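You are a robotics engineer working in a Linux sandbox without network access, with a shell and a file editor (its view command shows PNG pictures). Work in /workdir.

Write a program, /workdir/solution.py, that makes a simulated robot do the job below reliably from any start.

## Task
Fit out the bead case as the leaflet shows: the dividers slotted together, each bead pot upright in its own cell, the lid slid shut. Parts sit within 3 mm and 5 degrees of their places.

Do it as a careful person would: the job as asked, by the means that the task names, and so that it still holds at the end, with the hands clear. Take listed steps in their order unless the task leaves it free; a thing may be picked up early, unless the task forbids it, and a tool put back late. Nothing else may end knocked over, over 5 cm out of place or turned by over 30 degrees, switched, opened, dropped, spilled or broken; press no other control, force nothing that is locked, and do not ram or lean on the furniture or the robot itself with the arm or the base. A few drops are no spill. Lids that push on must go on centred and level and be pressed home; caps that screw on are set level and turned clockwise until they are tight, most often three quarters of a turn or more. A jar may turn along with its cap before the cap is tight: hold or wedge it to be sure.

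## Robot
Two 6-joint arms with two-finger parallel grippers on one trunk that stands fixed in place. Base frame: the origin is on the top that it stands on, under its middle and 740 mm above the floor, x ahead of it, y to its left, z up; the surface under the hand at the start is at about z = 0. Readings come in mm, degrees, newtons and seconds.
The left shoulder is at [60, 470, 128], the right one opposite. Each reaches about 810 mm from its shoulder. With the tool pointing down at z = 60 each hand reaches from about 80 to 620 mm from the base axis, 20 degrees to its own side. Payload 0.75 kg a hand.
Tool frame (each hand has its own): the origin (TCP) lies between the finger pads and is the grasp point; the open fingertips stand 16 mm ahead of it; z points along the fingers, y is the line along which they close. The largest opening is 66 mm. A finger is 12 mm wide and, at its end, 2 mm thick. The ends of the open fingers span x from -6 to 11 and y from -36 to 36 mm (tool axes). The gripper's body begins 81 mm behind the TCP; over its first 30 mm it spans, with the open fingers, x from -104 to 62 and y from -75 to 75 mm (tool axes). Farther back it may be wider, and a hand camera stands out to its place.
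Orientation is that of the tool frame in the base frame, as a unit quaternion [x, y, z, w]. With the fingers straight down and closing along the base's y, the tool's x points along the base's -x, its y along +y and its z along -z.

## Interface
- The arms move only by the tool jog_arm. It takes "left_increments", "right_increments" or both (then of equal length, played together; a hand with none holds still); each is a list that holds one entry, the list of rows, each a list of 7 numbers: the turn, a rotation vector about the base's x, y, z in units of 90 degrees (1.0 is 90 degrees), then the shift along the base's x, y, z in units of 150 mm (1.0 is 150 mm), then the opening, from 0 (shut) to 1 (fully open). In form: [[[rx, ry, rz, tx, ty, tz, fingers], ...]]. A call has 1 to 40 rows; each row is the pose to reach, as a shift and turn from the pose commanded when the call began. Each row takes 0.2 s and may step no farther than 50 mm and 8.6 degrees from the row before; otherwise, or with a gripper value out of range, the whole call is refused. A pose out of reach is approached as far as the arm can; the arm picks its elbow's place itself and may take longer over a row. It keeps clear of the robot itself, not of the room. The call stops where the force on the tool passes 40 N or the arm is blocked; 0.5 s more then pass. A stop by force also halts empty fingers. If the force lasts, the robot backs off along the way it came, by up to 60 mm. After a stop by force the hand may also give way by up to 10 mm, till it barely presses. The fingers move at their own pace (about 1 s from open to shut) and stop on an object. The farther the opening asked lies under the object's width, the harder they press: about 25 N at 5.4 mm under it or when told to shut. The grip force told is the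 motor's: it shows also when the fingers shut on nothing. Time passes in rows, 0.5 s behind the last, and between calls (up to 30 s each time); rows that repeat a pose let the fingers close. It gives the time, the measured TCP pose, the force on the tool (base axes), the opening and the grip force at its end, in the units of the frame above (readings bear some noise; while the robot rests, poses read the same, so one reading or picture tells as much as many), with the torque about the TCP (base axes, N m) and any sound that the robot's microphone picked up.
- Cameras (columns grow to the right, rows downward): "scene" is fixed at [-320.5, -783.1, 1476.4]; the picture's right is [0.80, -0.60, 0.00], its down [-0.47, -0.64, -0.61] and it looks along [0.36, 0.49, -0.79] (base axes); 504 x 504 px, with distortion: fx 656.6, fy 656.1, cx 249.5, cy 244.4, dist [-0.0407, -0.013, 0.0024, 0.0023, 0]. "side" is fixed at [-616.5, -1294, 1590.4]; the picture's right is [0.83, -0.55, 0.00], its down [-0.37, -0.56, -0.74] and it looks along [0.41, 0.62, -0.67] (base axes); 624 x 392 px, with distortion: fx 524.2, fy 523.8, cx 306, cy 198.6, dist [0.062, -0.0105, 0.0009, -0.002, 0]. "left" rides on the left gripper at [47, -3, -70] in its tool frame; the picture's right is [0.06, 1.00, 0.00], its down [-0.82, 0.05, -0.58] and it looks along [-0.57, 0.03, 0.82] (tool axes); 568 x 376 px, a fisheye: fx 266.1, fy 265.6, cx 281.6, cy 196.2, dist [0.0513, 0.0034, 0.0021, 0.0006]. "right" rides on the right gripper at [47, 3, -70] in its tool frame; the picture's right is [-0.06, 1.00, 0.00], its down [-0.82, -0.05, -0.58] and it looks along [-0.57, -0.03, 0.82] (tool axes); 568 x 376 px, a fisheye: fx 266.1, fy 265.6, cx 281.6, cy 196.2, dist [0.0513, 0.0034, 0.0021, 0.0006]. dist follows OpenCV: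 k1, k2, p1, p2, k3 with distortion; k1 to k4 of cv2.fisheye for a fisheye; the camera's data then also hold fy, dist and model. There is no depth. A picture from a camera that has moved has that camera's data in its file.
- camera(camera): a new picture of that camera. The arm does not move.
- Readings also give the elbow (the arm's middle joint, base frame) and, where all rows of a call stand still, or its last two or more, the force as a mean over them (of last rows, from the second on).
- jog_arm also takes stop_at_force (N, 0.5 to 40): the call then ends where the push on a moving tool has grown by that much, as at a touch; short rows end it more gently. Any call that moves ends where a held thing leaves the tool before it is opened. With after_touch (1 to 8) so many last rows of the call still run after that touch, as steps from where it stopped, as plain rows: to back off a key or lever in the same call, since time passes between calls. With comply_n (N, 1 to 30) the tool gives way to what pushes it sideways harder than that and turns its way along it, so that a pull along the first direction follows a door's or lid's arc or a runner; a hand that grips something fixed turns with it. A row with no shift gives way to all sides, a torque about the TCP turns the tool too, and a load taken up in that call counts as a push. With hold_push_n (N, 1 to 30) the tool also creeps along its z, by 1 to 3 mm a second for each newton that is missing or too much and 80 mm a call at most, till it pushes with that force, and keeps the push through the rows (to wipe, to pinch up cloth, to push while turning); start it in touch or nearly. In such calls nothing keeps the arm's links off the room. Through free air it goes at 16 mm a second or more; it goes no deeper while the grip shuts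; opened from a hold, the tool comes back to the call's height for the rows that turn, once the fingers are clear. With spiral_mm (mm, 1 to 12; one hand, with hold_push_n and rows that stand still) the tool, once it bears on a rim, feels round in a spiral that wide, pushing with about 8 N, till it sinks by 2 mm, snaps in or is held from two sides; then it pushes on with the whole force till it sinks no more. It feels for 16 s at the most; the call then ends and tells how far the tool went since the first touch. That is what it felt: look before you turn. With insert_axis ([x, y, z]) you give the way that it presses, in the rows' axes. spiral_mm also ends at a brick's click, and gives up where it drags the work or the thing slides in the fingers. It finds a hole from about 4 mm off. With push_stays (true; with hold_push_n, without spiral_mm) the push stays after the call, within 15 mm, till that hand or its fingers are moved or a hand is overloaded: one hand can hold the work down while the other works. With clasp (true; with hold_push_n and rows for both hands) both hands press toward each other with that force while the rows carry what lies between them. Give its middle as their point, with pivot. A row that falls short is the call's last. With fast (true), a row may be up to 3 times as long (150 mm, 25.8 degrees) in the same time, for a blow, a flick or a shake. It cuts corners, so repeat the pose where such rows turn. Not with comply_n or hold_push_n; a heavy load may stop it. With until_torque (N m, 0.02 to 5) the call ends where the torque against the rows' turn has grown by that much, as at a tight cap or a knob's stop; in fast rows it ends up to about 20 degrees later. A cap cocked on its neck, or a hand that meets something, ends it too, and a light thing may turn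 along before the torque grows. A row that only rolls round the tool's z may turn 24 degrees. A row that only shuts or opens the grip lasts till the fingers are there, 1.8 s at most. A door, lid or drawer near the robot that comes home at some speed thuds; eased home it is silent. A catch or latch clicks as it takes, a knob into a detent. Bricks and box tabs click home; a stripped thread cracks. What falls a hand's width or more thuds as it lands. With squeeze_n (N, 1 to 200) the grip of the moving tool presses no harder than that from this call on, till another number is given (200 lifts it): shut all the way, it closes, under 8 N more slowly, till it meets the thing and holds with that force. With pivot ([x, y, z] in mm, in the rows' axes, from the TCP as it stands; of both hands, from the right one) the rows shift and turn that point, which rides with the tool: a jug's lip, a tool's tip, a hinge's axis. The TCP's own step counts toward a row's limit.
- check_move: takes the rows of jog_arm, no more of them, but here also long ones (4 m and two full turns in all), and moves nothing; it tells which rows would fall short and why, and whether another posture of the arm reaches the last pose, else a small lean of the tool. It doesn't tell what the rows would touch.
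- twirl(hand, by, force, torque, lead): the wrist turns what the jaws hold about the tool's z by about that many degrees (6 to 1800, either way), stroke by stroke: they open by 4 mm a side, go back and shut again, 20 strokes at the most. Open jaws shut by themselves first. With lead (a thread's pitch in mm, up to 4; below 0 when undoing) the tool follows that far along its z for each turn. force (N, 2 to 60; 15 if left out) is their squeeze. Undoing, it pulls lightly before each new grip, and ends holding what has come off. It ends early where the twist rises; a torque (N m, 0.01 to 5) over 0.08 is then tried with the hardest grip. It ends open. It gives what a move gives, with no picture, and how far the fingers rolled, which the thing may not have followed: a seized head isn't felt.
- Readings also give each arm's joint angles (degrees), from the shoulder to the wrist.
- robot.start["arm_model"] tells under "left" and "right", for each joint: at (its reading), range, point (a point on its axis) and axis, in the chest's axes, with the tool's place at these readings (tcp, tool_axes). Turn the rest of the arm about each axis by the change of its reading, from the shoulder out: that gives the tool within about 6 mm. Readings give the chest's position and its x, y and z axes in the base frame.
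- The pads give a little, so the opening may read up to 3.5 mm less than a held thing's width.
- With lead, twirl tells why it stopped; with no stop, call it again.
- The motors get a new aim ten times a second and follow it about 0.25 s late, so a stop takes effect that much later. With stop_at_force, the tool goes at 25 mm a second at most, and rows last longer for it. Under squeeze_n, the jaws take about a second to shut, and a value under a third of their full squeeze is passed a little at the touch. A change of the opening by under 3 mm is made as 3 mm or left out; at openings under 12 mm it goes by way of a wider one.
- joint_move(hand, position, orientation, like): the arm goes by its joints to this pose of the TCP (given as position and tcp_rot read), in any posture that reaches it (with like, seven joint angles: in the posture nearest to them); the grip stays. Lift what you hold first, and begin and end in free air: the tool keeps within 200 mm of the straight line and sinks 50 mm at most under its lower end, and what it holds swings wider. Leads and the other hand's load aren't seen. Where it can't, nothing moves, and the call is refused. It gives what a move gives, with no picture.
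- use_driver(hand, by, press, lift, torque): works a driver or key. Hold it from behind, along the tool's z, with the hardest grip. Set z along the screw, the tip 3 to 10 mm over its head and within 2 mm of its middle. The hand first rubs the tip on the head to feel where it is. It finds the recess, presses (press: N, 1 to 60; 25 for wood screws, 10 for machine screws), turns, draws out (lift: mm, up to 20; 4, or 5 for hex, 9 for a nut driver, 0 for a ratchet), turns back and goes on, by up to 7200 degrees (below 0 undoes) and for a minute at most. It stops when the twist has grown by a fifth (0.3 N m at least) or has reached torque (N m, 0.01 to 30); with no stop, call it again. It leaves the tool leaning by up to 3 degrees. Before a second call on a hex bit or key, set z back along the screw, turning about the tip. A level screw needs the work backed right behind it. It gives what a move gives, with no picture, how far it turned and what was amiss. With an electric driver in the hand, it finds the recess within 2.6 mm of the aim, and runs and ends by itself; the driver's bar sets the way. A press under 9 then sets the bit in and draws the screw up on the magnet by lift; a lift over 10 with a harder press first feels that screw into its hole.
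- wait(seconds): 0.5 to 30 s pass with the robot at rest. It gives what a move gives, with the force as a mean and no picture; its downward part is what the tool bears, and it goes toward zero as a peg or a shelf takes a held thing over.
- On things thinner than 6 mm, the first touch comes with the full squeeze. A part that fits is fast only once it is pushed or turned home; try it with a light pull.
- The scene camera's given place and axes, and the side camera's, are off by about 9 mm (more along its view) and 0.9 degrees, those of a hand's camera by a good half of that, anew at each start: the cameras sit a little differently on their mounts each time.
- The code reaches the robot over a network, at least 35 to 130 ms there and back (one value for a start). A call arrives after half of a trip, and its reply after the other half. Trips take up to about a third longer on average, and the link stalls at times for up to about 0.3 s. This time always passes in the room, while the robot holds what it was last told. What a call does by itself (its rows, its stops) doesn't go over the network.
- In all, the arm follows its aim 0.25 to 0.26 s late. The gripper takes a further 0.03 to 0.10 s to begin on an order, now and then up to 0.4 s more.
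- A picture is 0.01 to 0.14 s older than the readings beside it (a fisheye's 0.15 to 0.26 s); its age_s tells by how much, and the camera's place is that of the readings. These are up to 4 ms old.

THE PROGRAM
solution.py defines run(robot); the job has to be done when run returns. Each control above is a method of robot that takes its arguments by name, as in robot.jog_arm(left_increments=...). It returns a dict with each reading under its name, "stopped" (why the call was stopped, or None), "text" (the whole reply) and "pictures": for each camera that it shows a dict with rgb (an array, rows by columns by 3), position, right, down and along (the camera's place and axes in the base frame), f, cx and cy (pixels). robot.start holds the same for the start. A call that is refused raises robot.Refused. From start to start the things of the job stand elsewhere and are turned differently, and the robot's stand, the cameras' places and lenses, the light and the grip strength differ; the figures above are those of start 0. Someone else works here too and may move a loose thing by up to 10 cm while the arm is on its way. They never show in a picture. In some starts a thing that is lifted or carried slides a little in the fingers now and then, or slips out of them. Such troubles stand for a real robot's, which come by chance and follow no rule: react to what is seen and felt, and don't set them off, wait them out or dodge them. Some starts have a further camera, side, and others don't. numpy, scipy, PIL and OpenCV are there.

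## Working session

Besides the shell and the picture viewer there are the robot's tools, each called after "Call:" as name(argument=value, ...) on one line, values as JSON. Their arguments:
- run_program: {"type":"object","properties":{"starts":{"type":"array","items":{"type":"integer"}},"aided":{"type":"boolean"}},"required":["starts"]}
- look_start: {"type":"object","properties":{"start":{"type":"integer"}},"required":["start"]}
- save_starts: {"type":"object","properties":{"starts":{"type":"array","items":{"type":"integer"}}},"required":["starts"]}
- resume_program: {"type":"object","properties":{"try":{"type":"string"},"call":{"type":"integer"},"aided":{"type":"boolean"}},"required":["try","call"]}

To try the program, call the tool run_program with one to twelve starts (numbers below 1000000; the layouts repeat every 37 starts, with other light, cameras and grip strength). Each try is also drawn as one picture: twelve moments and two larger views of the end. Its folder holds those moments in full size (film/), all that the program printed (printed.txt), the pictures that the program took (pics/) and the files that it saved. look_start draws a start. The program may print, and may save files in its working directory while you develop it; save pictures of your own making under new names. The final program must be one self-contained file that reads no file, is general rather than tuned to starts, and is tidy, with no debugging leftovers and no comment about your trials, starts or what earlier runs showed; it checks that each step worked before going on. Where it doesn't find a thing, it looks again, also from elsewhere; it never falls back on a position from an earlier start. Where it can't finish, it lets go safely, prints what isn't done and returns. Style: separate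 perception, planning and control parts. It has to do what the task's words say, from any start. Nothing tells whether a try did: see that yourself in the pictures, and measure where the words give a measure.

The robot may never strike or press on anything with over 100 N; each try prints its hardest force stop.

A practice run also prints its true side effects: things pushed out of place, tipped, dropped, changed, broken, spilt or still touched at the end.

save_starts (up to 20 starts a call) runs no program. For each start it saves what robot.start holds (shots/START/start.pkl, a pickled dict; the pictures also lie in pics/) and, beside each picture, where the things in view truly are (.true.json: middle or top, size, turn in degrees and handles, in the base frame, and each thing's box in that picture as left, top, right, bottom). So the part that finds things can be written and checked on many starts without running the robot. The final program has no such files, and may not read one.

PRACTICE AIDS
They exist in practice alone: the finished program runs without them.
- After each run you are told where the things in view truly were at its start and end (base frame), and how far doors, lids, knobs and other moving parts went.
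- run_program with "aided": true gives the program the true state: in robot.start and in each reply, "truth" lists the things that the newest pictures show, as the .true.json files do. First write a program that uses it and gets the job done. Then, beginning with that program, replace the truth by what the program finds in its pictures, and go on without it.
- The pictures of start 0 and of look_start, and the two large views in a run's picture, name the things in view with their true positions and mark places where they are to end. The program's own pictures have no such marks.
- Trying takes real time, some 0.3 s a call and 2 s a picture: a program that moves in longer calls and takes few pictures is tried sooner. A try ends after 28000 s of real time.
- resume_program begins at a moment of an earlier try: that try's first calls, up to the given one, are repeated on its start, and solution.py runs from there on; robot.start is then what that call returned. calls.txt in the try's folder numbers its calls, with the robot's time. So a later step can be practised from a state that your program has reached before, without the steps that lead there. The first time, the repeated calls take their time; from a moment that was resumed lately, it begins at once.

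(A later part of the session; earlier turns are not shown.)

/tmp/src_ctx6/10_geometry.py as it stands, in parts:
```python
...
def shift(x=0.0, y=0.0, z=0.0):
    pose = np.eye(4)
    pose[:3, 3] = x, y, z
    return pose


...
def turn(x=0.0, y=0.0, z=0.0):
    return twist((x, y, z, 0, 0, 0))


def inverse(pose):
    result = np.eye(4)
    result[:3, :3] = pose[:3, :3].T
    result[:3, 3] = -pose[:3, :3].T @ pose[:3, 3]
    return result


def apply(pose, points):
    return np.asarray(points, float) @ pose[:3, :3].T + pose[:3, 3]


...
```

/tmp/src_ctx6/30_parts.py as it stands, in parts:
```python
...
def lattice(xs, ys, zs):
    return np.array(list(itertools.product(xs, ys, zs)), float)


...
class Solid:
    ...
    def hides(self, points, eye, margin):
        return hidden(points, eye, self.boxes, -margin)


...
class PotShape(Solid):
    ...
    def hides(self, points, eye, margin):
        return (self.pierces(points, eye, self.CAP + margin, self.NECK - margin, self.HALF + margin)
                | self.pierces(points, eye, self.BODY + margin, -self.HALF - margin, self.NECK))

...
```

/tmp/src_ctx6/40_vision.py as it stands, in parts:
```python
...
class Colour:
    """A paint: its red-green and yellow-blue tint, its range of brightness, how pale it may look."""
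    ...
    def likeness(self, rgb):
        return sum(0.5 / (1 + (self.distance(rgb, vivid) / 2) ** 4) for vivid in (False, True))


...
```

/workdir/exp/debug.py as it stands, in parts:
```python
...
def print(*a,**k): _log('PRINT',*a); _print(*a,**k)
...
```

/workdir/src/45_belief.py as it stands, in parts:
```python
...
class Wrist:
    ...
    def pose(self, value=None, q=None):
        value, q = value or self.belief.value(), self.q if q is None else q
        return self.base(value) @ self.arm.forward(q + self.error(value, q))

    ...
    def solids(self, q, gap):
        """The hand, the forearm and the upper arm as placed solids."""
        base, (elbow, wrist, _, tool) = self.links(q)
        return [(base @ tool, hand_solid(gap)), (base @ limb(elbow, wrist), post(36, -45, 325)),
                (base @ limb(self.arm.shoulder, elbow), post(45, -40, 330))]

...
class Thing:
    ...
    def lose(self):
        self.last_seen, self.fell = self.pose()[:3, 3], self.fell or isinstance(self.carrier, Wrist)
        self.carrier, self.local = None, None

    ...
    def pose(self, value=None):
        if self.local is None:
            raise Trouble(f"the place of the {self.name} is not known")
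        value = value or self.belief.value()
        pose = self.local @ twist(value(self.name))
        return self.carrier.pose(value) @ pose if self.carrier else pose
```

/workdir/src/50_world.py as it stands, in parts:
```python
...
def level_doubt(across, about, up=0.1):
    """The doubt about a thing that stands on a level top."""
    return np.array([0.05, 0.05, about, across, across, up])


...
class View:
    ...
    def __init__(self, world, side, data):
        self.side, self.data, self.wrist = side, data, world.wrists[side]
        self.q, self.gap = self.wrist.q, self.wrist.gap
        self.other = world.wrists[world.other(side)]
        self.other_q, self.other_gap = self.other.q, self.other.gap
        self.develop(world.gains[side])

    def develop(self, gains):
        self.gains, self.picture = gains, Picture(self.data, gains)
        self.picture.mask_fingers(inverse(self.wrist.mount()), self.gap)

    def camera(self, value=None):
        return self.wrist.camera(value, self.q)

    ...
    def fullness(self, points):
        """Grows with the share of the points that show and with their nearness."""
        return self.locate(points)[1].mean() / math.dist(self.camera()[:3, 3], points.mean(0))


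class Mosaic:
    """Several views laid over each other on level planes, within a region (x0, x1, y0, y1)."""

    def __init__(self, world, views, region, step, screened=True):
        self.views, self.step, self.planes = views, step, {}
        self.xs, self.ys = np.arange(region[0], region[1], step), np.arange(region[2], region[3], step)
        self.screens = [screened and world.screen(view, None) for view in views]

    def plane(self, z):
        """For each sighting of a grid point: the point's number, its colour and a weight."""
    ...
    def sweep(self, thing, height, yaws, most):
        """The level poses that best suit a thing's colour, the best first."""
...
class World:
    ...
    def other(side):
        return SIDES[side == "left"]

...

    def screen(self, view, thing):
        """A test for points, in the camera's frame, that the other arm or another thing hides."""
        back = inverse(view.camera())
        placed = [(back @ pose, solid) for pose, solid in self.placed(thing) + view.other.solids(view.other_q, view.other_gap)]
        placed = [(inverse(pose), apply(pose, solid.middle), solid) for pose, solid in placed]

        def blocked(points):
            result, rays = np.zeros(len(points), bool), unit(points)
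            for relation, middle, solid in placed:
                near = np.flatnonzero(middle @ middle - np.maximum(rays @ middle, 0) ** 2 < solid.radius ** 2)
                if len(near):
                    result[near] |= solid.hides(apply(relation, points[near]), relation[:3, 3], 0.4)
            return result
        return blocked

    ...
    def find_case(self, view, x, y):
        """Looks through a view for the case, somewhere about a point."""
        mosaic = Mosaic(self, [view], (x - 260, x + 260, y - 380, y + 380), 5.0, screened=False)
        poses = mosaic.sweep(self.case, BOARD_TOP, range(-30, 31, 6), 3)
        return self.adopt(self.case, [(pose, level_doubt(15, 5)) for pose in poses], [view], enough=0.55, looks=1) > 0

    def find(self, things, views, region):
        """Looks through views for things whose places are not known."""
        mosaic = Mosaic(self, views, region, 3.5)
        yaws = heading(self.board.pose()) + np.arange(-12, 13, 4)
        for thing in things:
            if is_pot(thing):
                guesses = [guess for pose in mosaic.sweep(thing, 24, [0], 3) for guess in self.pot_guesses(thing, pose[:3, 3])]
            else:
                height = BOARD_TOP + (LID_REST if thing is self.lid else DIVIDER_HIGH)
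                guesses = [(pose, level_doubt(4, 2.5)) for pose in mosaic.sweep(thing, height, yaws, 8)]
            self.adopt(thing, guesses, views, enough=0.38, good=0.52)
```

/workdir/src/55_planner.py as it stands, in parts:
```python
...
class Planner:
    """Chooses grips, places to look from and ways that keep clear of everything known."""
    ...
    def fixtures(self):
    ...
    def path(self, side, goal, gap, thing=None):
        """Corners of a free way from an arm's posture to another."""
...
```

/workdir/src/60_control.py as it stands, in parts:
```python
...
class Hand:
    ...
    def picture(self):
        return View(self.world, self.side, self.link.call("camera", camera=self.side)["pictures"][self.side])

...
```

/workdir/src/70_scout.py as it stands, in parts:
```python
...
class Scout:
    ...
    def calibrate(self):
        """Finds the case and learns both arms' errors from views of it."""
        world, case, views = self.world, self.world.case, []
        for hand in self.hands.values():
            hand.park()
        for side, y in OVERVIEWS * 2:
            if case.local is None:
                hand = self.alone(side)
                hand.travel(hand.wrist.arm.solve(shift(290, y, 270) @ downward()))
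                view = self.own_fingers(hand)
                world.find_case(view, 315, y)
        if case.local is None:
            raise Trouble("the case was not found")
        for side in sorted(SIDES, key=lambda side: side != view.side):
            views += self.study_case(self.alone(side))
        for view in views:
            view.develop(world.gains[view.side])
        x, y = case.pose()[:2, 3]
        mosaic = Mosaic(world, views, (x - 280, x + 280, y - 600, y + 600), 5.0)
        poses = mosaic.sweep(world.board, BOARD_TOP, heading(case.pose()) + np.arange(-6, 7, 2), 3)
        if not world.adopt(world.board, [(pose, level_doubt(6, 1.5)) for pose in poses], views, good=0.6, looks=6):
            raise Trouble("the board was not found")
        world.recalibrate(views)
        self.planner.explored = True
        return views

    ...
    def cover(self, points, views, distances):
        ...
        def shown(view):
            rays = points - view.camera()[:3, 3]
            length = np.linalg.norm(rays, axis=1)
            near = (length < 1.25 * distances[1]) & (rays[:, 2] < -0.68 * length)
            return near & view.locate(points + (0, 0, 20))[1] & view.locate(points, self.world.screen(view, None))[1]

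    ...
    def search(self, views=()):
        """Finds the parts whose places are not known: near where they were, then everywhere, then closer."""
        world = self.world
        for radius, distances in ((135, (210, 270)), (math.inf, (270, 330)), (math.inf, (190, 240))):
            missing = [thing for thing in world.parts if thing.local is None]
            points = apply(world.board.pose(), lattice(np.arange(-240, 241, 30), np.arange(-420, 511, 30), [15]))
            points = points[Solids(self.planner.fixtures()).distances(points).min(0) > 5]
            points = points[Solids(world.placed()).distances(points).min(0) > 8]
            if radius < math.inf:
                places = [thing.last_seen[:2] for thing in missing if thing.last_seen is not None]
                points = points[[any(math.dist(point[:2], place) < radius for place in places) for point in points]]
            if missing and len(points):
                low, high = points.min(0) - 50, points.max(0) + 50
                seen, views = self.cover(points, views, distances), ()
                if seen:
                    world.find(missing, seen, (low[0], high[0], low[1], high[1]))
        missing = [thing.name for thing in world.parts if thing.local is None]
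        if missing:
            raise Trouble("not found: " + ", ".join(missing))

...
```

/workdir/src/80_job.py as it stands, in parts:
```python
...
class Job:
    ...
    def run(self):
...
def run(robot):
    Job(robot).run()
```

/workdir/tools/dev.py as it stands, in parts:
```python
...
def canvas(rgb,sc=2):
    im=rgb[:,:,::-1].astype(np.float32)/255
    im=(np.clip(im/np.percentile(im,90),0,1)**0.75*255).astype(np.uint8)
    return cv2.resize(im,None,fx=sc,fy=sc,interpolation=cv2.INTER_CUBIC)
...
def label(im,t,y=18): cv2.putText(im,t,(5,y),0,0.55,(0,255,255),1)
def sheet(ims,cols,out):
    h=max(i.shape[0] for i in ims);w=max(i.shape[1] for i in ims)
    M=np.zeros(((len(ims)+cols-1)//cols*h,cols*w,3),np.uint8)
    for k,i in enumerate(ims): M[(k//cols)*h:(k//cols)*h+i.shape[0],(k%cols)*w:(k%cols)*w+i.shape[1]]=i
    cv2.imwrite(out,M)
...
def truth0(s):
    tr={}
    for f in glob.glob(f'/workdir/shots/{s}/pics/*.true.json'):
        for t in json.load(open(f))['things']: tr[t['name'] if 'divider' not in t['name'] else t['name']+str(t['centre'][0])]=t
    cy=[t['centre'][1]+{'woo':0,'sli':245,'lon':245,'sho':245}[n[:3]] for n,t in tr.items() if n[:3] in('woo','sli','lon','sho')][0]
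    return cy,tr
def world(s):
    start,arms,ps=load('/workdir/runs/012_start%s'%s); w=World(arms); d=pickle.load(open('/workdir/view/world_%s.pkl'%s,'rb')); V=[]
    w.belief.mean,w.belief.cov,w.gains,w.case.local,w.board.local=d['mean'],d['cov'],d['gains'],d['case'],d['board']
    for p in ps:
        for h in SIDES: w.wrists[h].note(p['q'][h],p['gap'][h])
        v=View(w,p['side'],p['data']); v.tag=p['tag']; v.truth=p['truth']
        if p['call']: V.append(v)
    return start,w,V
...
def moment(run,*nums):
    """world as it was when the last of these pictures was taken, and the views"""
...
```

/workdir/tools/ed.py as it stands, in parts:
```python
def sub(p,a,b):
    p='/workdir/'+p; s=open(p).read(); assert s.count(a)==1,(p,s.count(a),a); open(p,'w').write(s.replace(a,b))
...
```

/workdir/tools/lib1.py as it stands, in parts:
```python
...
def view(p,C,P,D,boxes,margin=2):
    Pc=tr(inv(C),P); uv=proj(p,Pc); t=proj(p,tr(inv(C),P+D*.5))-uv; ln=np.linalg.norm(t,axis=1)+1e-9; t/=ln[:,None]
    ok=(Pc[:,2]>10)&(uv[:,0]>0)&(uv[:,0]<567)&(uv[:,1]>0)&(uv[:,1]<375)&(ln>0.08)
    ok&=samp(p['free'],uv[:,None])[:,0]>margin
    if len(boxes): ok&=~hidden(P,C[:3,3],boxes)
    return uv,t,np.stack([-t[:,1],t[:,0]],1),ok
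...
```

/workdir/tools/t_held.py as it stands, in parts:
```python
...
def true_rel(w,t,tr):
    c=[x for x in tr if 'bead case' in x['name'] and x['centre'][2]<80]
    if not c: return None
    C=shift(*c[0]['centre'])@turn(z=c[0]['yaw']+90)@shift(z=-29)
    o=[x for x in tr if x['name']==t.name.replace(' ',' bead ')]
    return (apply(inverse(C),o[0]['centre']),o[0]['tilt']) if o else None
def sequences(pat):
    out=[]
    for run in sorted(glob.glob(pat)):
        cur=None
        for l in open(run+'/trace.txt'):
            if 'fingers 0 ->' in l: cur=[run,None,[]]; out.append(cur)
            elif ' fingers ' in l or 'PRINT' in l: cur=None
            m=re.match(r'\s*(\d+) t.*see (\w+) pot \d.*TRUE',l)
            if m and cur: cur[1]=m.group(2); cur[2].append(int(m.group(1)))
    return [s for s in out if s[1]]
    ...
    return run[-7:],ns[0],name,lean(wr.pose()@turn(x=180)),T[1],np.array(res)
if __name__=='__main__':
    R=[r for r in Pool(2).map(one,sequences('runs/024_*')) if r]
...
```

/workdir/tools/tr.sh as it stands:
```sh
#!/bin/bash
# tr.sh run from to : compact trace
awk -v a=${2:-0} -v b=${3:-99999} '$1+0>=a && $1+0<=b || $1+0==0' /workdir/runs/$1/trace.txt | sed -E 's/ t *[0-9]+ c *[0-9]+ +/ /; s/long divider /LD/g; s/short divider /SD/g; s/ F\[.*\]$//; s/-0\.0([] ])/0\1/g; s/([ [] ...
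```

```bash
cd /workdir && cat tools/ed.py && cat > /tmp/e1.py <<'EOF'
import sys; sys.path.insert(0,'tools')
from ed import *
W='src/50_world.py'
sub(W,'''    def __init__(self, world, views, region, step, screened=True):
        self.views, self.step, self.planes = views, step, {}
        self.xs, self.ys = np.arange(region[0], region[1], step), np.arange(region[2], region[3], step)
        self.screens = [screened and world.screen(view, None) for view in views]
''','''    def __init__(self, views, region, step, screen=lambda view: None):
        self.views, self.screens, self.step, self.planes = views, [screen(view) for view in views], step, {}
        self.xs, self.ys = np.arange(region[0], region[1], step), np.arange(region[2], region[3], step)
''')
sub(W,'''    def screen(self, view, thing):
        """A test for points, in the camera's frame, that the other arm or another thing hides."""
        back = inverse(view.camera())
        placed = [(back @ pose, solid) for pose, solid in self.placed(thing) + view.other.solids(view.other_q, view.other_gap)]
''','''    def screen(self, view, thing=None, fixtures=()):
        """A test for points, in the camera's frame, that the other arm, another thing or a fixture hides."""
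        back, arm = inverse(view.camera()), view.other.solids(view.other_q, view.other_gap)
        placed = [(back @ pose, solid) for pose, solid in (*self.placed(thing), *arm, *fixtures)]
''')
sub(W,"Mosaic(self, [view], (x - 260, x + 260, y - 380, y + 380), 5.0, screened=False)","Mosaic([view], (x - 260, x + 260, y - 380, y + 380), 5.0)")
sub(W,'''    def find(self, things, views, region):
        """Looks through views for things whose places are not known."""
        mosaic = Mosaic(self, views, region, 3.5)''','''    def find(self, things, views, region, fixtures):
        """Looks through views for things whose places are not known."""
        mosaic = Mosaic(views, region, 3.5, lambda view: self.screen(view, None, fixtures))''')
sub(W,"mosaic.sweep(thing, 24, [0], 3)","mosaic.sweep(thing, 24, [0], 6)")
S='src/70_scout.py'
sub(S,"Mosaic(world, views, (x - 280, x + 280, y - 600, y + 600), 5.0)","Mosaic(views, (x - 280, x + 280, y - 600, y + 600), 5.0, world.screen)")
sub(S,"self.world.screen(view, None))[1]","self.world.screen(view))[1]")
sub(S,"(low[0], high[0], low[1], high[1]))","(low[0], high[0], low[1], high[1]), self.planner.fixtures())")
EOF
python3 /tmp/e1.py; tools/tr.sh 024_start73 | grep -v " slide " | grep -n -i -E "adopt|PRINT" | head -40; ls runs/024_start73 | head -80 | tr '\n' ' '
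```

```text
def sub(p,a,b):
    p='/workdir/'+p; s=open(p).read(); assert s.count(a)==1,(p,s.count(a),a); open(p,'w').write(s.replace(a,b))
def span(p,a,b,new):
    p='/workdir/'+p; s=open(p).read(); i=s.index(a); j=s.index(b,i) if b else len(s); open(p,'w').write(s[:i]+new+s[j:])
4:  6 adopt case 0.71 3 
22: 44 adopt board 0.73 3 [19.2 -30.0 0] rot[0 0 0]
31: 59 adopt LD1 0.69 8 [61.6 -244.3 14.1] rot[0 0 0.0]
32: 59 adopt LD2 0.51 8 [93.2 -242.5 14.2] rot[0 0.0 0]
33: 59 adopt SD1 0.38 8 [157.3 -242.4 14.2] rot[0 0 0.2]
34: 59 adopt SD2 0.39 8 [125.7 -243.7 14.2] rot[0 0.0 0]
35: 59 adopt lid 0.65 8 [-47.6 -243.7 8.2] rot[0 0 0]
36: 59 adopt red pot 0.72 27 [41.7 180.8 20.1] ax[0 0]
37: 59 adopt orange pot 0.53 27 [-57.0 418.1 5.5] ax[-2.2 57.3]
38: 59 adopt yellow pot 0.00 27 None
39: 59 adopt green pot 0.64 27 [-135.2 228.1 20.5] ax[0 0]
40: 59 adopt teal pot 0.73 27 [82.4 315.5 19.9] ax[0 0]
41: 59 adopt blue pot 0.57 27 [-187.3 353.4 6.5] ax[-57.0 6.1]
42: 59 adopt purple pot 0.68 27 [107.1 133.1 20.0] ax[0 0]
43: 59 adopt pink pot 0.68 27 [3.2 264.6 20.2] ax[0 0]
44: 59 adopt white pot 0.00 27 None
61: 91 adopt yellow pot 0.68 27 [178.0 291.4 19.7] ax[0 0]
62: 91 adopt white pot 0.00 27 None
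63: 91 PRINT Giving up: not found: white pot
65: 92 PRINT Not done: LD1, LD2, SD1, SD2, red pot, orange pot, yellow pot, green pot, teal pot, blue pot, purple pot, pink pot, white pot, lid
calls.txt film film.png log.pkl m006.pkl m008.pkl m010.pkl m013.pkl m015.pkl m017.pkl m020.pkl m023.pkl m025.pkl m028.pkl m030.pkl m032.pkl m034.pkl m036.pkl m039.pkl m042.pkl m044.pkl m047.pkl m049.pkl m051.pkl m054.pkl m057.pkl m059.pkl m062.pkl m065.pkl m067.pkl m069.pkl m071.pkl m073.pkl m076.pkl m078.pkl m080.pkl m083.pkl m085.pkl m087.pkl m089.pkl m091.pkl pics printed.txt solution.py trace.txt 
```

```bash
cd /workdir && tools/tr.sh 024_start64 | grep -v " slide " | grep -i -E "adopt|PRINT" | head -40; ls runs/024_start64 | grep "^m" | tr '\n' ' '; cat tools/t_find.py
```

```text
  6 adopt case 0.81 3 
 44 adopt board 0.75 3 [20.1 -30.6 0.1] rot[0 0 0]
 62 adopt LD1 0.84 8 [93.6 -245.3 14.1] rot[0 0 0]
 62 adopt LD2 0.73 8 [61.8 -245.2 14.2] rot[0 0 0.0]
 62 adopt SD1 0.59 8 [125.6 -245.0 14.1] rot[0 0 0]
 62 adopt SD2 0.60 8 [157.5 -245.1 14.1] rot[0 0 0.1]
 62 adopt lid 0.68 8 [-49.2 -244.7 8.0] rot[0 0 0.2]
 62 adopt red pot 0.78 27 [161.6 73.2 19.9] ax[0 0]
 62 adopt orange pot 0.79 27 [-117.2 318.2 20.3] ax[0 0]
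 62 adopt yellow pot 0.78 27 [154.3 278.2 20.0] ax[0 0]
 62 adopt green pot 0.72 27 [-61.1 135.7 19.9] ax[-0.1 0]
 62 adopt teal pot 0.63 27 [68.0 407.9 6.1] ax[2.0 57.3]
 62 adopt blue pot 0.59 18 [-176.0 -39.9 5.9] ax[-57.3 0.3]
 62 adopt purple pot 0.79 27 [155.5 -58.7 20.6] ax[0 0]
 62 adopt pink pot 0.69 27 [-8.7 351.6 20.6] ax[-0.1 0]
 62 adopt white pot 0.00 27 None
 91 adopt white pot 0.00 27 None
 91 PRINT Giving up: not found: white pot
 92 PRINT Not done: LD1, LD2, SD1, SD2, red pot, orange pot, yellow pot, green pot, teal pot, blue pot, purple pot, pink pot, white pot, lid
m006.pkl m008.pkl m010.pkl m013.pkl m016.pkl m018.pkl m021.pkl m023.pkl m025.pkl m028.pkl m030.pkl m032.pkl m035.pkl m037.pkl m039.pkl m041.pkl m044.pkl m047.pkl m049.pkl m051.pkl m055.pkl m058.pkl m060.pkl m062.pkl m065.pkl m067.pkl m069.pkl m071.pkl m073.pkl m076.pkl m078.pkl m080.pkl m082.pkl m084.pkl m086.pkl m088.pkl m091.pkl exec(open('/workdir/tools/dev.py').read())
from multiprocessing import Pool
def one(s):
    if s=='8':
        w,V,reg=survey(8)
    else:
        _,w,V=world(s); c=w.case.pose()[:3,3]; reg=(35,615,c[1]-500,c[1]+530)
    t0=time.process_time(); qs={}; ad=w.adopt
    def adopt(t,*a,**k): qs[t]=ad(t,*a,**k); return qs[t]
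    w.adopt=adopt; w.find(w.parts[:5],V,reg); cy,tr=truth0(int(s)); o=[s]
    for t in w.parts[:5]:
        if t.local is None: o.append(t.name[:3]+':NONE'); continue
        p=(inverse(w.case.pose())@t.pose())[:3,3]+(305,cy,12)
        if is_pot(t): e=p-tr[t.name.replace(' ',' bead ')]['centre']
        elif t is w.lid: e=p-(257,cy-245,20)
        else: e=min((p-(305+x,cy-245,26) for x in (62,94,126,158)),key=np.linalg.norm)
        o.append('%s:%.2f/%.1f'%(t.name[:3],qs[t],np.linalg.norm(e[:2])))
    print(*o,'T%.0f'%(time.process_time()-t0),flush=True)
Pool(2).map(one,sys.argv[1:],1)
```

```bash
cd /workdir && cat > tools/t_find.py <<'EOF'
exec(open('/workdir/tools/dev.py').read())
from multiprocessing import Pool
import re,os
def first(run):
    n=int([l for l in open(run+'/trace.txt') if 'adopt long divider 1' in l][0].split()[0])
    nums=sorted(k for k in (int(os.path.basename(f)[1:-4]) for f in glob.glob(run+'/m*.pkl')) if k<=n)
    w,V=moment(run,*nums)
    for v in V: v.develop(w.gains[v.side])
    return w,V
def truths(w,V):
    tr={}
    for v in V:
        for x in v.truth: tr[x['name']+(str(x['centre'][0]) if 'divider' in x['name'] else '')]=x
    c=[x for x in tr.values() if 'bead case' in x['name'] and x['centre'][2]<80][0]
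    C=shift(*c['centre'])@turn(z=c['yaw']+90)@shift(z=-29)
    return tr,C
def one(run):
    w,V=first('/workdir/runs/'+run); tr,C=truths(w,V); P=Planner(w,None); P.explored=True
    points=apply(w.board.pose(),lattice(np.arange(-240,241,30),np.arange(-420,511,30),[15])); low,high=points.min(0)-50,points.max(0)+50
    t0=time.process_time(); qs={}; ad=w.adopt
    def adopt(t,*a,**k): qs[t]=ad(t,*a,**k); return qs[t]
    w.adopt=adopt; w.find(w.parts,V,(low[0],high[0],low[1],high[1]),P.fixtures()); o=[run[4:]]
    for t in w.parts:
        if t.local is None: o.append(t.name[:3]+':NONE'); continue
        p=(inverse(w.case.pose())@t.pose())[:3,3]
        e=min((apply(inverse(C),x['centre'])-p for x in tr.values() if t.name.split()[0] in x['name'].split() and 'board' not in x['name']),key=np.linalg.norm,default=np.full(3,99))
        o.append('%s:%.2f/%.0f'%(t.name[:3],qs[t],np.linalg.norm(e[:2])))
    print(*o,'T%.0f'%(time.process_time()-t0),flush=True)
if __name__=='__main__': Pool(2).map(one,sys.argv[1:],1)
EOF
export OMP_NUM_THREADS=1; time python3 tools/t_find.py $(cd runs; ls -d 024_*)
```

```text
start37 lon:0.69/0 lon:0.74/0 sho:0.46/0 sho:NONE lid:0.51/0 red:0.77/1 ora:0.59/0 yel:0.75/1 gre:0.64/0 tea:0.60/1 blu:0.65/1 pur:0.74/1 pin:0.51/1 whi:0.69/0 T46
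start41 lon:0.67/1 lon:0.60/1 sho:0.47/1 sho:0.44/1 lid:NONE red:0.71/1 ora:0.62/1 yel:0.42/1 gre:0.66/1 tea:0.67/1 blu:0.54/1 pur:0.68/1 pin:0.51/1 whi:0.64/0 T55
start46 lon:0.83/1 lon:0.80/1 sho:0.67/1 sho:0.45/1 lid:0.54/1 red:0.81/0 ora:0.67/0 yel:0.72/0 gre:0.62/0 tea:0.75/1 blu:0.77/0 pur:0.81/1 pin:0.72/1 whi:0.60/0 T29
start42 lon:0.79/0 lon:0.69/1 sho:0.49/0 sho:0.39/1 lid:0.43/0 red:0.69/1 ora:0.64/1 yel:0.73/0 gre:NONE tea:0.71/1 blu:0.53/1 pur:0.73/1 pin:0.60/1 whi:0.69/0 T42
start51 lon:0.83/1 lon:0.79/0 sho:0.60/1 sho:0.46/1 lid:0.61/1 red:0.73/1 ora:0.78/1 yel:0.76/1 gre:0.64/0 tea:0.64/1 blu:0.76/1 pur:0.68/1 pin:0.62/1 whi:0.61/1 T23
start55 lon:0.81/1 lon:0.74/0 sho:0.55/1 sho:0.53/1 lid:0.55/1 red:0.82/1 ora:0.72/0 yel:0.74/1 gre:0.58/1 tea:0.56/1 blu:0.65/1 pur:0.78/1 pin:0.74/1 whi:0.75/1 T26
start60 lon:0.70/1 lon:0.72/1 sho:0.65/1 sho:0.59/1 lid:0.49/2 red:0.76/1 ora:0.78/0 yel:0.77/1 gre:0.70/0 tea:0.72/1 blu:0.60/1 pur:0.74/1 pin:0.69/1 whi:0.75/1 T26
start62 lon:0.74/1 lon:0.81/1 sho:0.49/0 sho:0.44/1 lid:0.60/1 red:0.75/1 ora:0.74/0 yel:0.73/1 gre:0.64/0 tea:0.71/1 blu:0.53/1 pur:0.75/1 pin:0.60/1 whi:0.72/1 T25
start64 lon:0.84/1 lon:0.72/1 sho:0.58/1 sho:0.63/2 lid:0.68/1 red:0.78/1 ora:0.79/1 yel:0.78/2 gre:0.72/0 tea:0.62/2 blu:0.59/1 pur:0.80/2 pin:0.69/2 whi:NONE T37
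start70 lon:0.62/1 lon:0.57/1 sho:0.42/0 sho:NONE lid:0.45/1 red:0.70/1 ora:0.71/1 yel:0.71/1 gre:0.59/0 tea:0.54/2 blu:0.63/1 pur:0.71/1 pin:0.48/1 whi:0.70/1 T39
start71 lon:0.73/1 lon:0.73/1 sho:0.65/1 sho:0.59/1 lid:0.65/1 red:0.78/2 ora:0.60/1 yel:0.76/1 gre:0.70/1 tea:0.61/1 blu:0.75/1 pur:0.77/1 pin:0.64/1 whi:0.48/1 T38
start73 lon:0.69/1 lon:0.60/64 sho:0.38/1 sho:NONE lid:0.67/1 red:0.71/1 ora:0.53/1 yel:0.65/1 gre:0.64/1 tea:0.72/1 blu:0.59/0 pur:0.67/1 pin:0.68/1 whi:0.51/1 T45
real	4m7.009s
user	7m10.361s
sys	0m12.821s
```

```bash
cd /workdir && cat > /tmp/a.py <<'EOF'
__name__='x'
exec(open('/workdir/tools/t_find.py').read())
ims=[]
for run in ('024_start73','024_start37','024_start70','024_start41'):
    w,V=first('/workdir/runs/'+run)
    pts=apply(w.case.pose(),lattice(np.linspace(40,180,6),np.linspace(-340,-150,6),[20]))
    best=sorted(V,key=lambda v:-v.fullness(pts))[:3]
    for v in best:
        im=canvas(v.data['rgb'],1); label(im,run[4:]+' %.0f'%(1/v.fullness(pts))); ims.append(im)
sheet(ims,3,'view/a.png')
EOF
rm -f view/a.png; python3 /tmp/a.py
```

```text
(no output)
```

View /workdir/view/a.png

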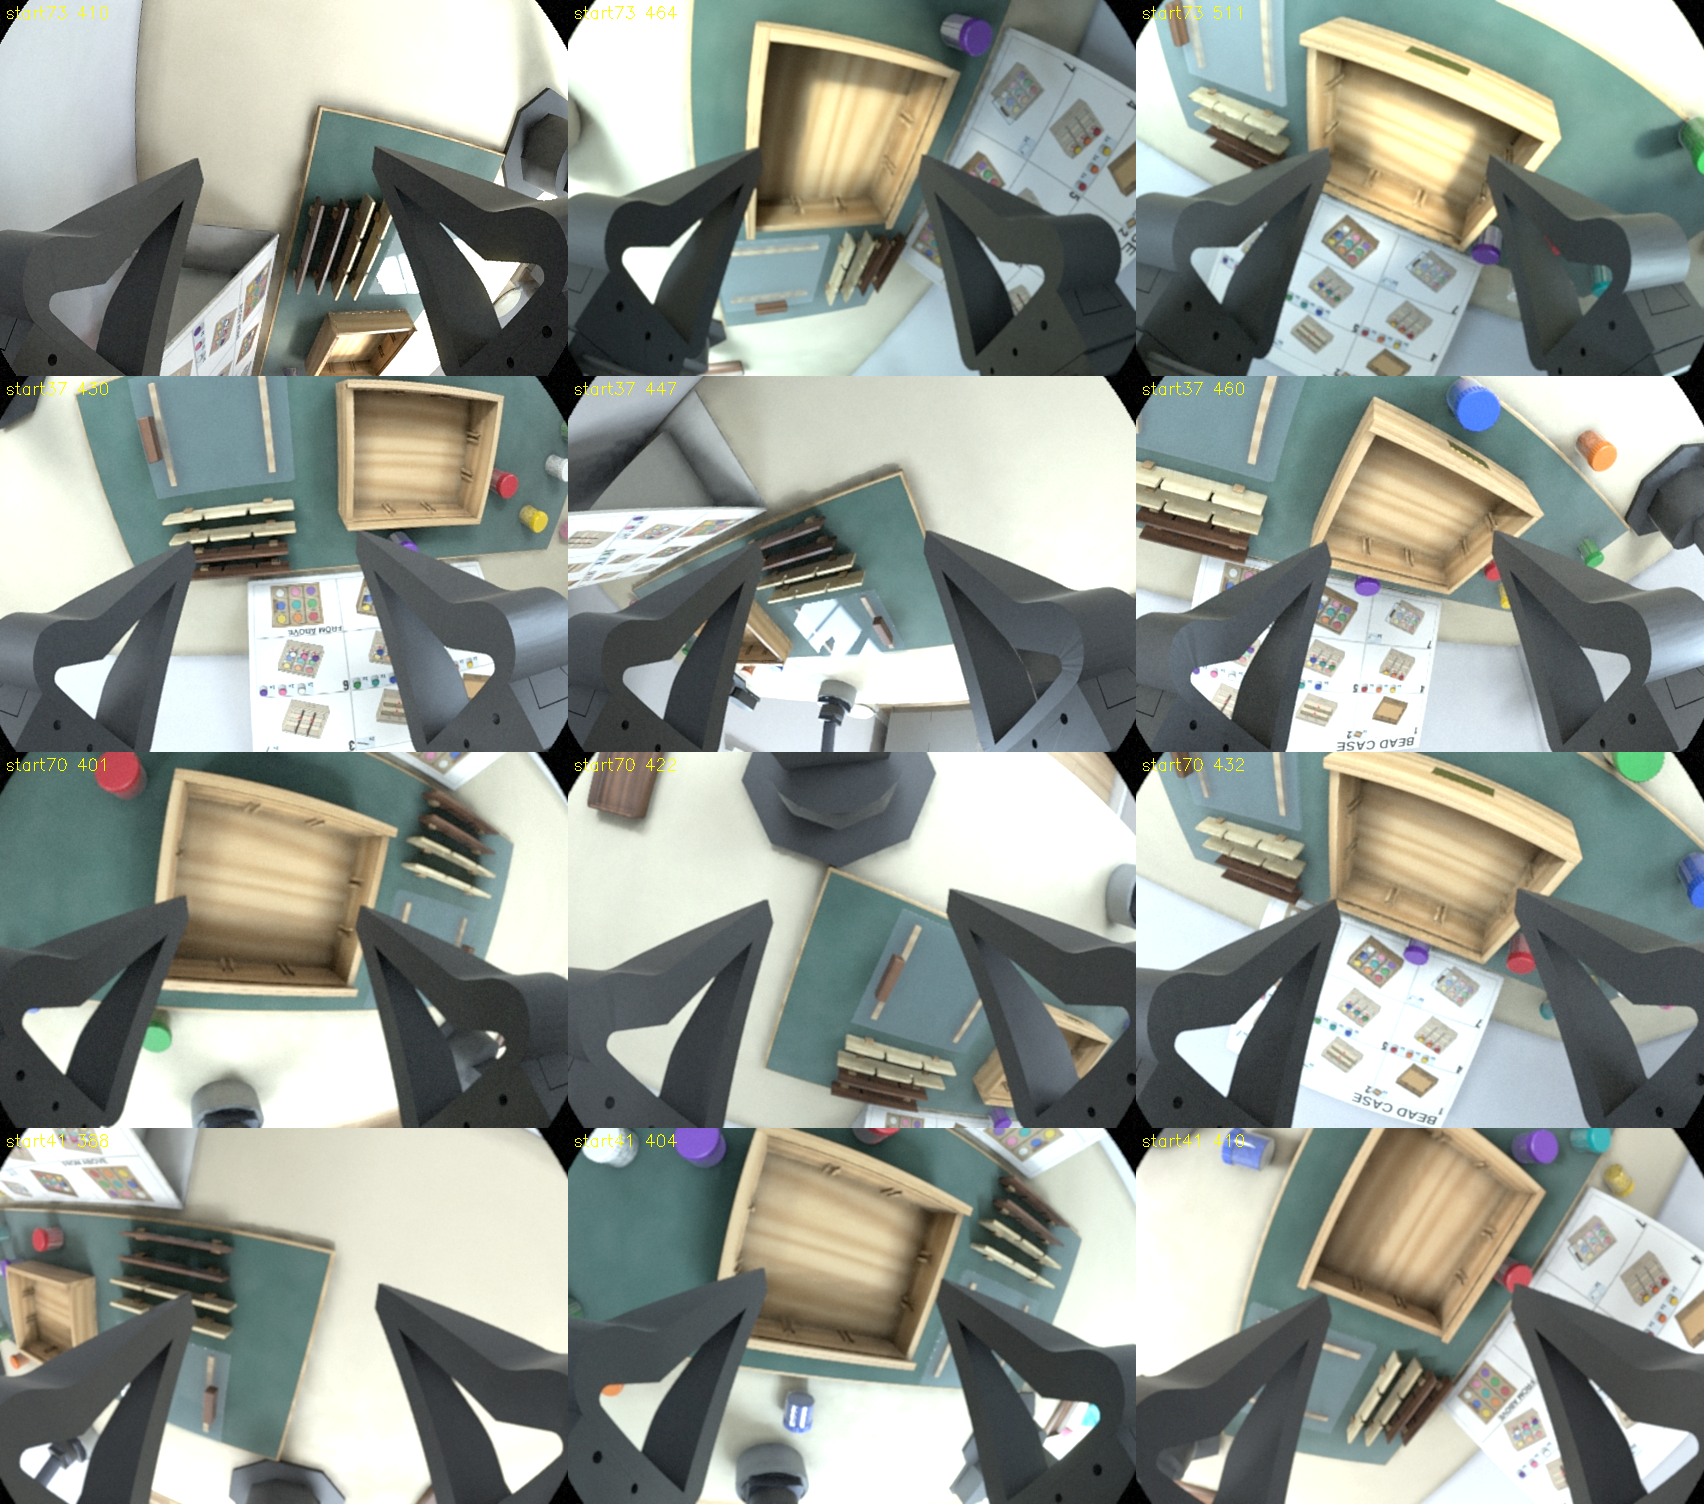

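```bash
cd /workdir && cat > /tmp/a.py <<'EOF'
__name__='x'
exec(open('/workdir/tools/t_find.py').read())
w,V=first('/workdir/runs/024_start73'); tr,C=truths(w,V); P=Planner(w,None); P.explored=True
print([ (k,apply(inverse(C),x['centre']).round()) for k,x in tr.items() if 'divider' in k])
pts=apply(w.board.pose(),lattice(np.arange(-240,241,30),np.arange(-420,511,30),[15])); low,high=pts.min(0)-50,pts.max(0)+50
w.find(w.parts[:2],V,(low[0],high[0],low[1],high[1]),P.fixtures())
for t in w.parts[:2]: print((inverse(w.case.pose())@t.pose())[:3,3])
t=w.long[1]; t.lose(); w.long[0].lose()
for x in (62,94,126,158):
  for t in (w.long[0],w.short[0]):
    q=w.adopt(t,[(w.case.pose()@shift(x,-245,14),level_doubt(4,2.5))],V,0.2); print(x,t.name,q); 
    if t.local is not None: t.lose()
w,V=first('/workdir/runs/024_start64'); tr,C=truths(w,V); P=Planner(w,None); P.explored=True
x=tr['white bead pot']; p=w.case.pose()@inverse(C)@shift(*x['centre']); print(x,p[:3,3])
w.find(w.parts[:-1],V,(low[0],high[0],low[1],high[1]),P.fixtures())
M=Mosaic(V,(low[0],high[0],low[1],high[1]),3.5,lambda v:w.screen(v,None,P.fixtures()))
print([q[:2,3] for q in M.sweep(w.pots[-1],24,[0],12)])
n,c,wt=M.plane(24); size=(len(M.xs),len(M.ys)); 
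im=np.stack([np.bincount(n,wt*c[:,k],math.prod(size))/(1e-3+np.bincount(n,wt,math.prod(size))) for k in range(3)],1).reshape(*size,3)
li=(np.bincount(n,wt*w.pots[-1].colour.likeness(c),math.prod(size))/(1e-3+np.bincount(n,wt,math.prod(size)))).reshape(size)
a=np.concatenate([im[:,:,::-1],np.repeat(li[:,:,None]*255,3,2)],0).clip(0,255).astype(np.uint8)
cv2.imwrite('view/a.png',cv2.resize(a,None,fx=3,fy=3))
print(low,high)
EOF
rm -f view/a.png; python3 /tmp/a.py
```

```text
[('long divider367.0', array([  62., -245.,   14.])), ('long divider399.0', array([  94., -245.,   14.])), ('short divider431.0', array([ 126., -245.,   14.])), ('short divider463.0', array([ 158., -245.,   14.]))]
[  61.49 -244.48   14.16]
[  93.09 -181.61   14.15]
62 long divider 1 0.6821309576282713
62 short divider 1 0.4764586275688363
94 long divider 1 0.5108769921978653
94 short divider 1 0.21833502787162398
126 long divider 1 0.24695493753139167
126 short divider 1 0.22315344243737198
158 long divider 1 0.2220820050088567
158 short divider 1 0.37276612571687034
{'name': 'white bead pot', 'centre': [280.0, 293.0, 32.0], 'size': [36.0, 36.0, 40.0], 'yaw': -2.0, 'tilt': 0, 'foot_top_z': [12.0, 52.0]} [287.01 293.84  31.9 ]
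[array([509.68, -11.98]), array([516.68, -32.98]), array([516.68,   9.02]), array([502.68,  86.02]), array([509.68, 145.52]), array([163.18,  82.52]), array([278.68, 303.02]), array([502.68, 124.52]), array([ 604.18, -155.48]), array([44.18, 79.02]), array([149.18, 100.02]), array([520.18, 100.02])]
[  37.18 -508.98  -23.02] [617.66 521.27  77.31]
```

View /workdir/view/a.png

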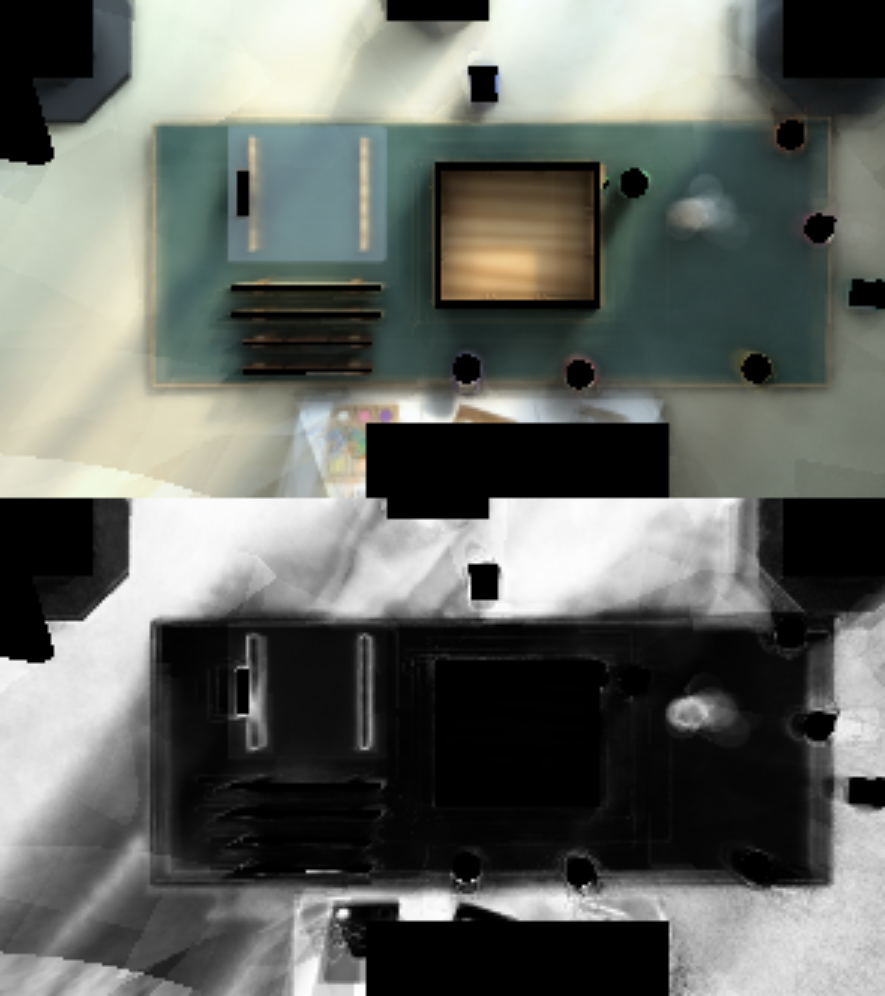

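```bash
cd /workdir && cat > /tmp/a.py <<'EOF'
exec(open('/workdir/tools/dev.py').read())
for s in range(37):
    cy,tr=truth0(s); x=tr.get('white bead pot'); print(s,x and (x['centre'],x['tilt']),end=' | ')
EOF
python3 /tmp/a.py; ls runs | sed 's/_start/ /' | awk '{a[$1]=a[$1]" "$2} END{for(k in a) print k":"a[k]}' | sort | tail -8
```

```text
0 ([307.0, 377.0, 32.0], 0) | 1 ([406.0, 325.0, 32.0], 0) | 2 ([452.0, 278.0, 32.0], 0) | 3 ([281.0, 249.0, 32.0], 0) | 4 ([360.0, 213.0, 32.0], 0) | 5 ([400.0, 333.0, 32.0], 0) | 6 ([305.0, 215.0, 32.0], 0) | 7 ([404.0, 304.0, 32.0], 0) | 8 ([461.0, 350.0, 32.0], 0) | 9 ([452.0, 342.0, 32.0], 0) | 10 ([305.0, 357.0, 32.0], 0) | 11 ([412.0, 252.0, 32.0], 0) | 12 ([457.0, 427.0, 32.0], 0) | 13 ([469.0, 249.0, 32.0], 0) | 14 ([445.0, 342.0, 32.0], 0) | 15 ([345.0, 196.0, 32.0], 0) | 16 ([413.0, 422.0, 32.0], 0) | 17 ([424.0, 335.0, 32.0], 0) | 18 ([323.0, 335.0, 32.0], 0) | 19 ([280.0, 332.0, 32.0], 0) | 20 ([404.0, 356.0, 32.0], 0) | 21 ([315.0, 275.0, 32.0], 0) | 22 ([312.0, 398.0, 18.0], 90) | 23 ([347.0, 403.0, 32.0], 0) | 24 ([338.0, 204.0, 32.0], 0) | 25 ([389.0, 205.0, 32.0], 0) | 26 ([460.0, 294.0, 32.0], 0) | 27 ([280.0, 293.0, 32.0], 0) | 28 ([305.0, 265.0, 32.0], 0) | 29 ([399.0, 356.0, 32.0], 0) | 30 ([475.0, 239.0, 32.0], 0) | 31 ([309.0, 258.0, 32.0], 0) | 32 ([293.0, 460.0, 18.0], 90) | 33 ([349.0, 293.0, 32.0], 0) | 34 ([529.0, 300.0, 18.0], 90) | 35 ([374.0, 300.0, 32.0], 0) | 36 ([483.0, 219.0, 32.0], 0) | 017: 8
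018: 8
019: 8
020: 8
021: 8
022: 0 13 16 2 25 27 3 34 4 9
023: 9
024: 37 41 42 46 51 55 60 62 64 70 71 73
```

```bash
cd /workdir && cat > /tmp/a.py <<'EOF'
__name__='x'
exec(open('/workdir/tools/t_find.py').read())
def knots(pic):
    level=cv2.GaussianBlur(np.log(pic.rgb+30),(0,0),1.0)
    dy,dx=np.gradient(level,axis=(0,1))*(pic.room>4)[...,None]
    a,b,c=(cv2.GaussianBlur((u*v).mean(2),(0,0),8) for u,v in((dx,dx),(dx,dy),(dy,dy)))
    return np.sqrt(np.maximum((a+c)/2-np.hypot((a-c)/2,b),0))
ims=[]
for run in ('024_start64','024_start71','22','32'):
    if len(run)>2: w,V=first('/workdir/runs/'+run)
    else: _,w,V=world(run)
    P=Planner(w,None); P.explored=True
    pts=apply(w.board.pose(),lattice(np.arange(-240,241,30),np.arange(-100,511,30),[15])); low,high=pts.min(0)-50,pts.max(0)+50
    M=Mosaic(V,(low[0],high[0],low[1],high[1]),3.5,lambda v:w.screen(v,None,P.fixtures()))
    n,c,wt=M.plane(24); size=(len(M.xs),len(M.ys)); 
    for v in V: v.picture.rgb=np.repeat(knots(v.picture)[...,None],3,2).astype(np.float32)
    M.planes={}; _,k,_=M.plane(24); k=k[:,0]
    def avg(x): return (np.bincount(n,wt*x,math.prod(size))/(1e-3+np.bincount(n,wt,math.prod(size)))).reshape(size)
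    im=np.stack([avg(c[:,j]) for j in range(3)],2)
    li=avg(Colour(-0.006,0.002,70,255).likeness(c)*np.clip(k/0.008-0.3,0,1))
    g=lambda x:np.repeat(x[:,:,None]*255,3,2)
    ims.append(cv2.resize(np.concatenate([im[:,:,::-1],g(avg(k)/0.02),g(li)],1).clip(0,255).astype(np.uint8),None,fx=2,fy=2))
sheet(ims,1,'view/a.png')
EOF
rm -f view/a.png; python3 /tmp/a.py
```

```text
(no output)
```

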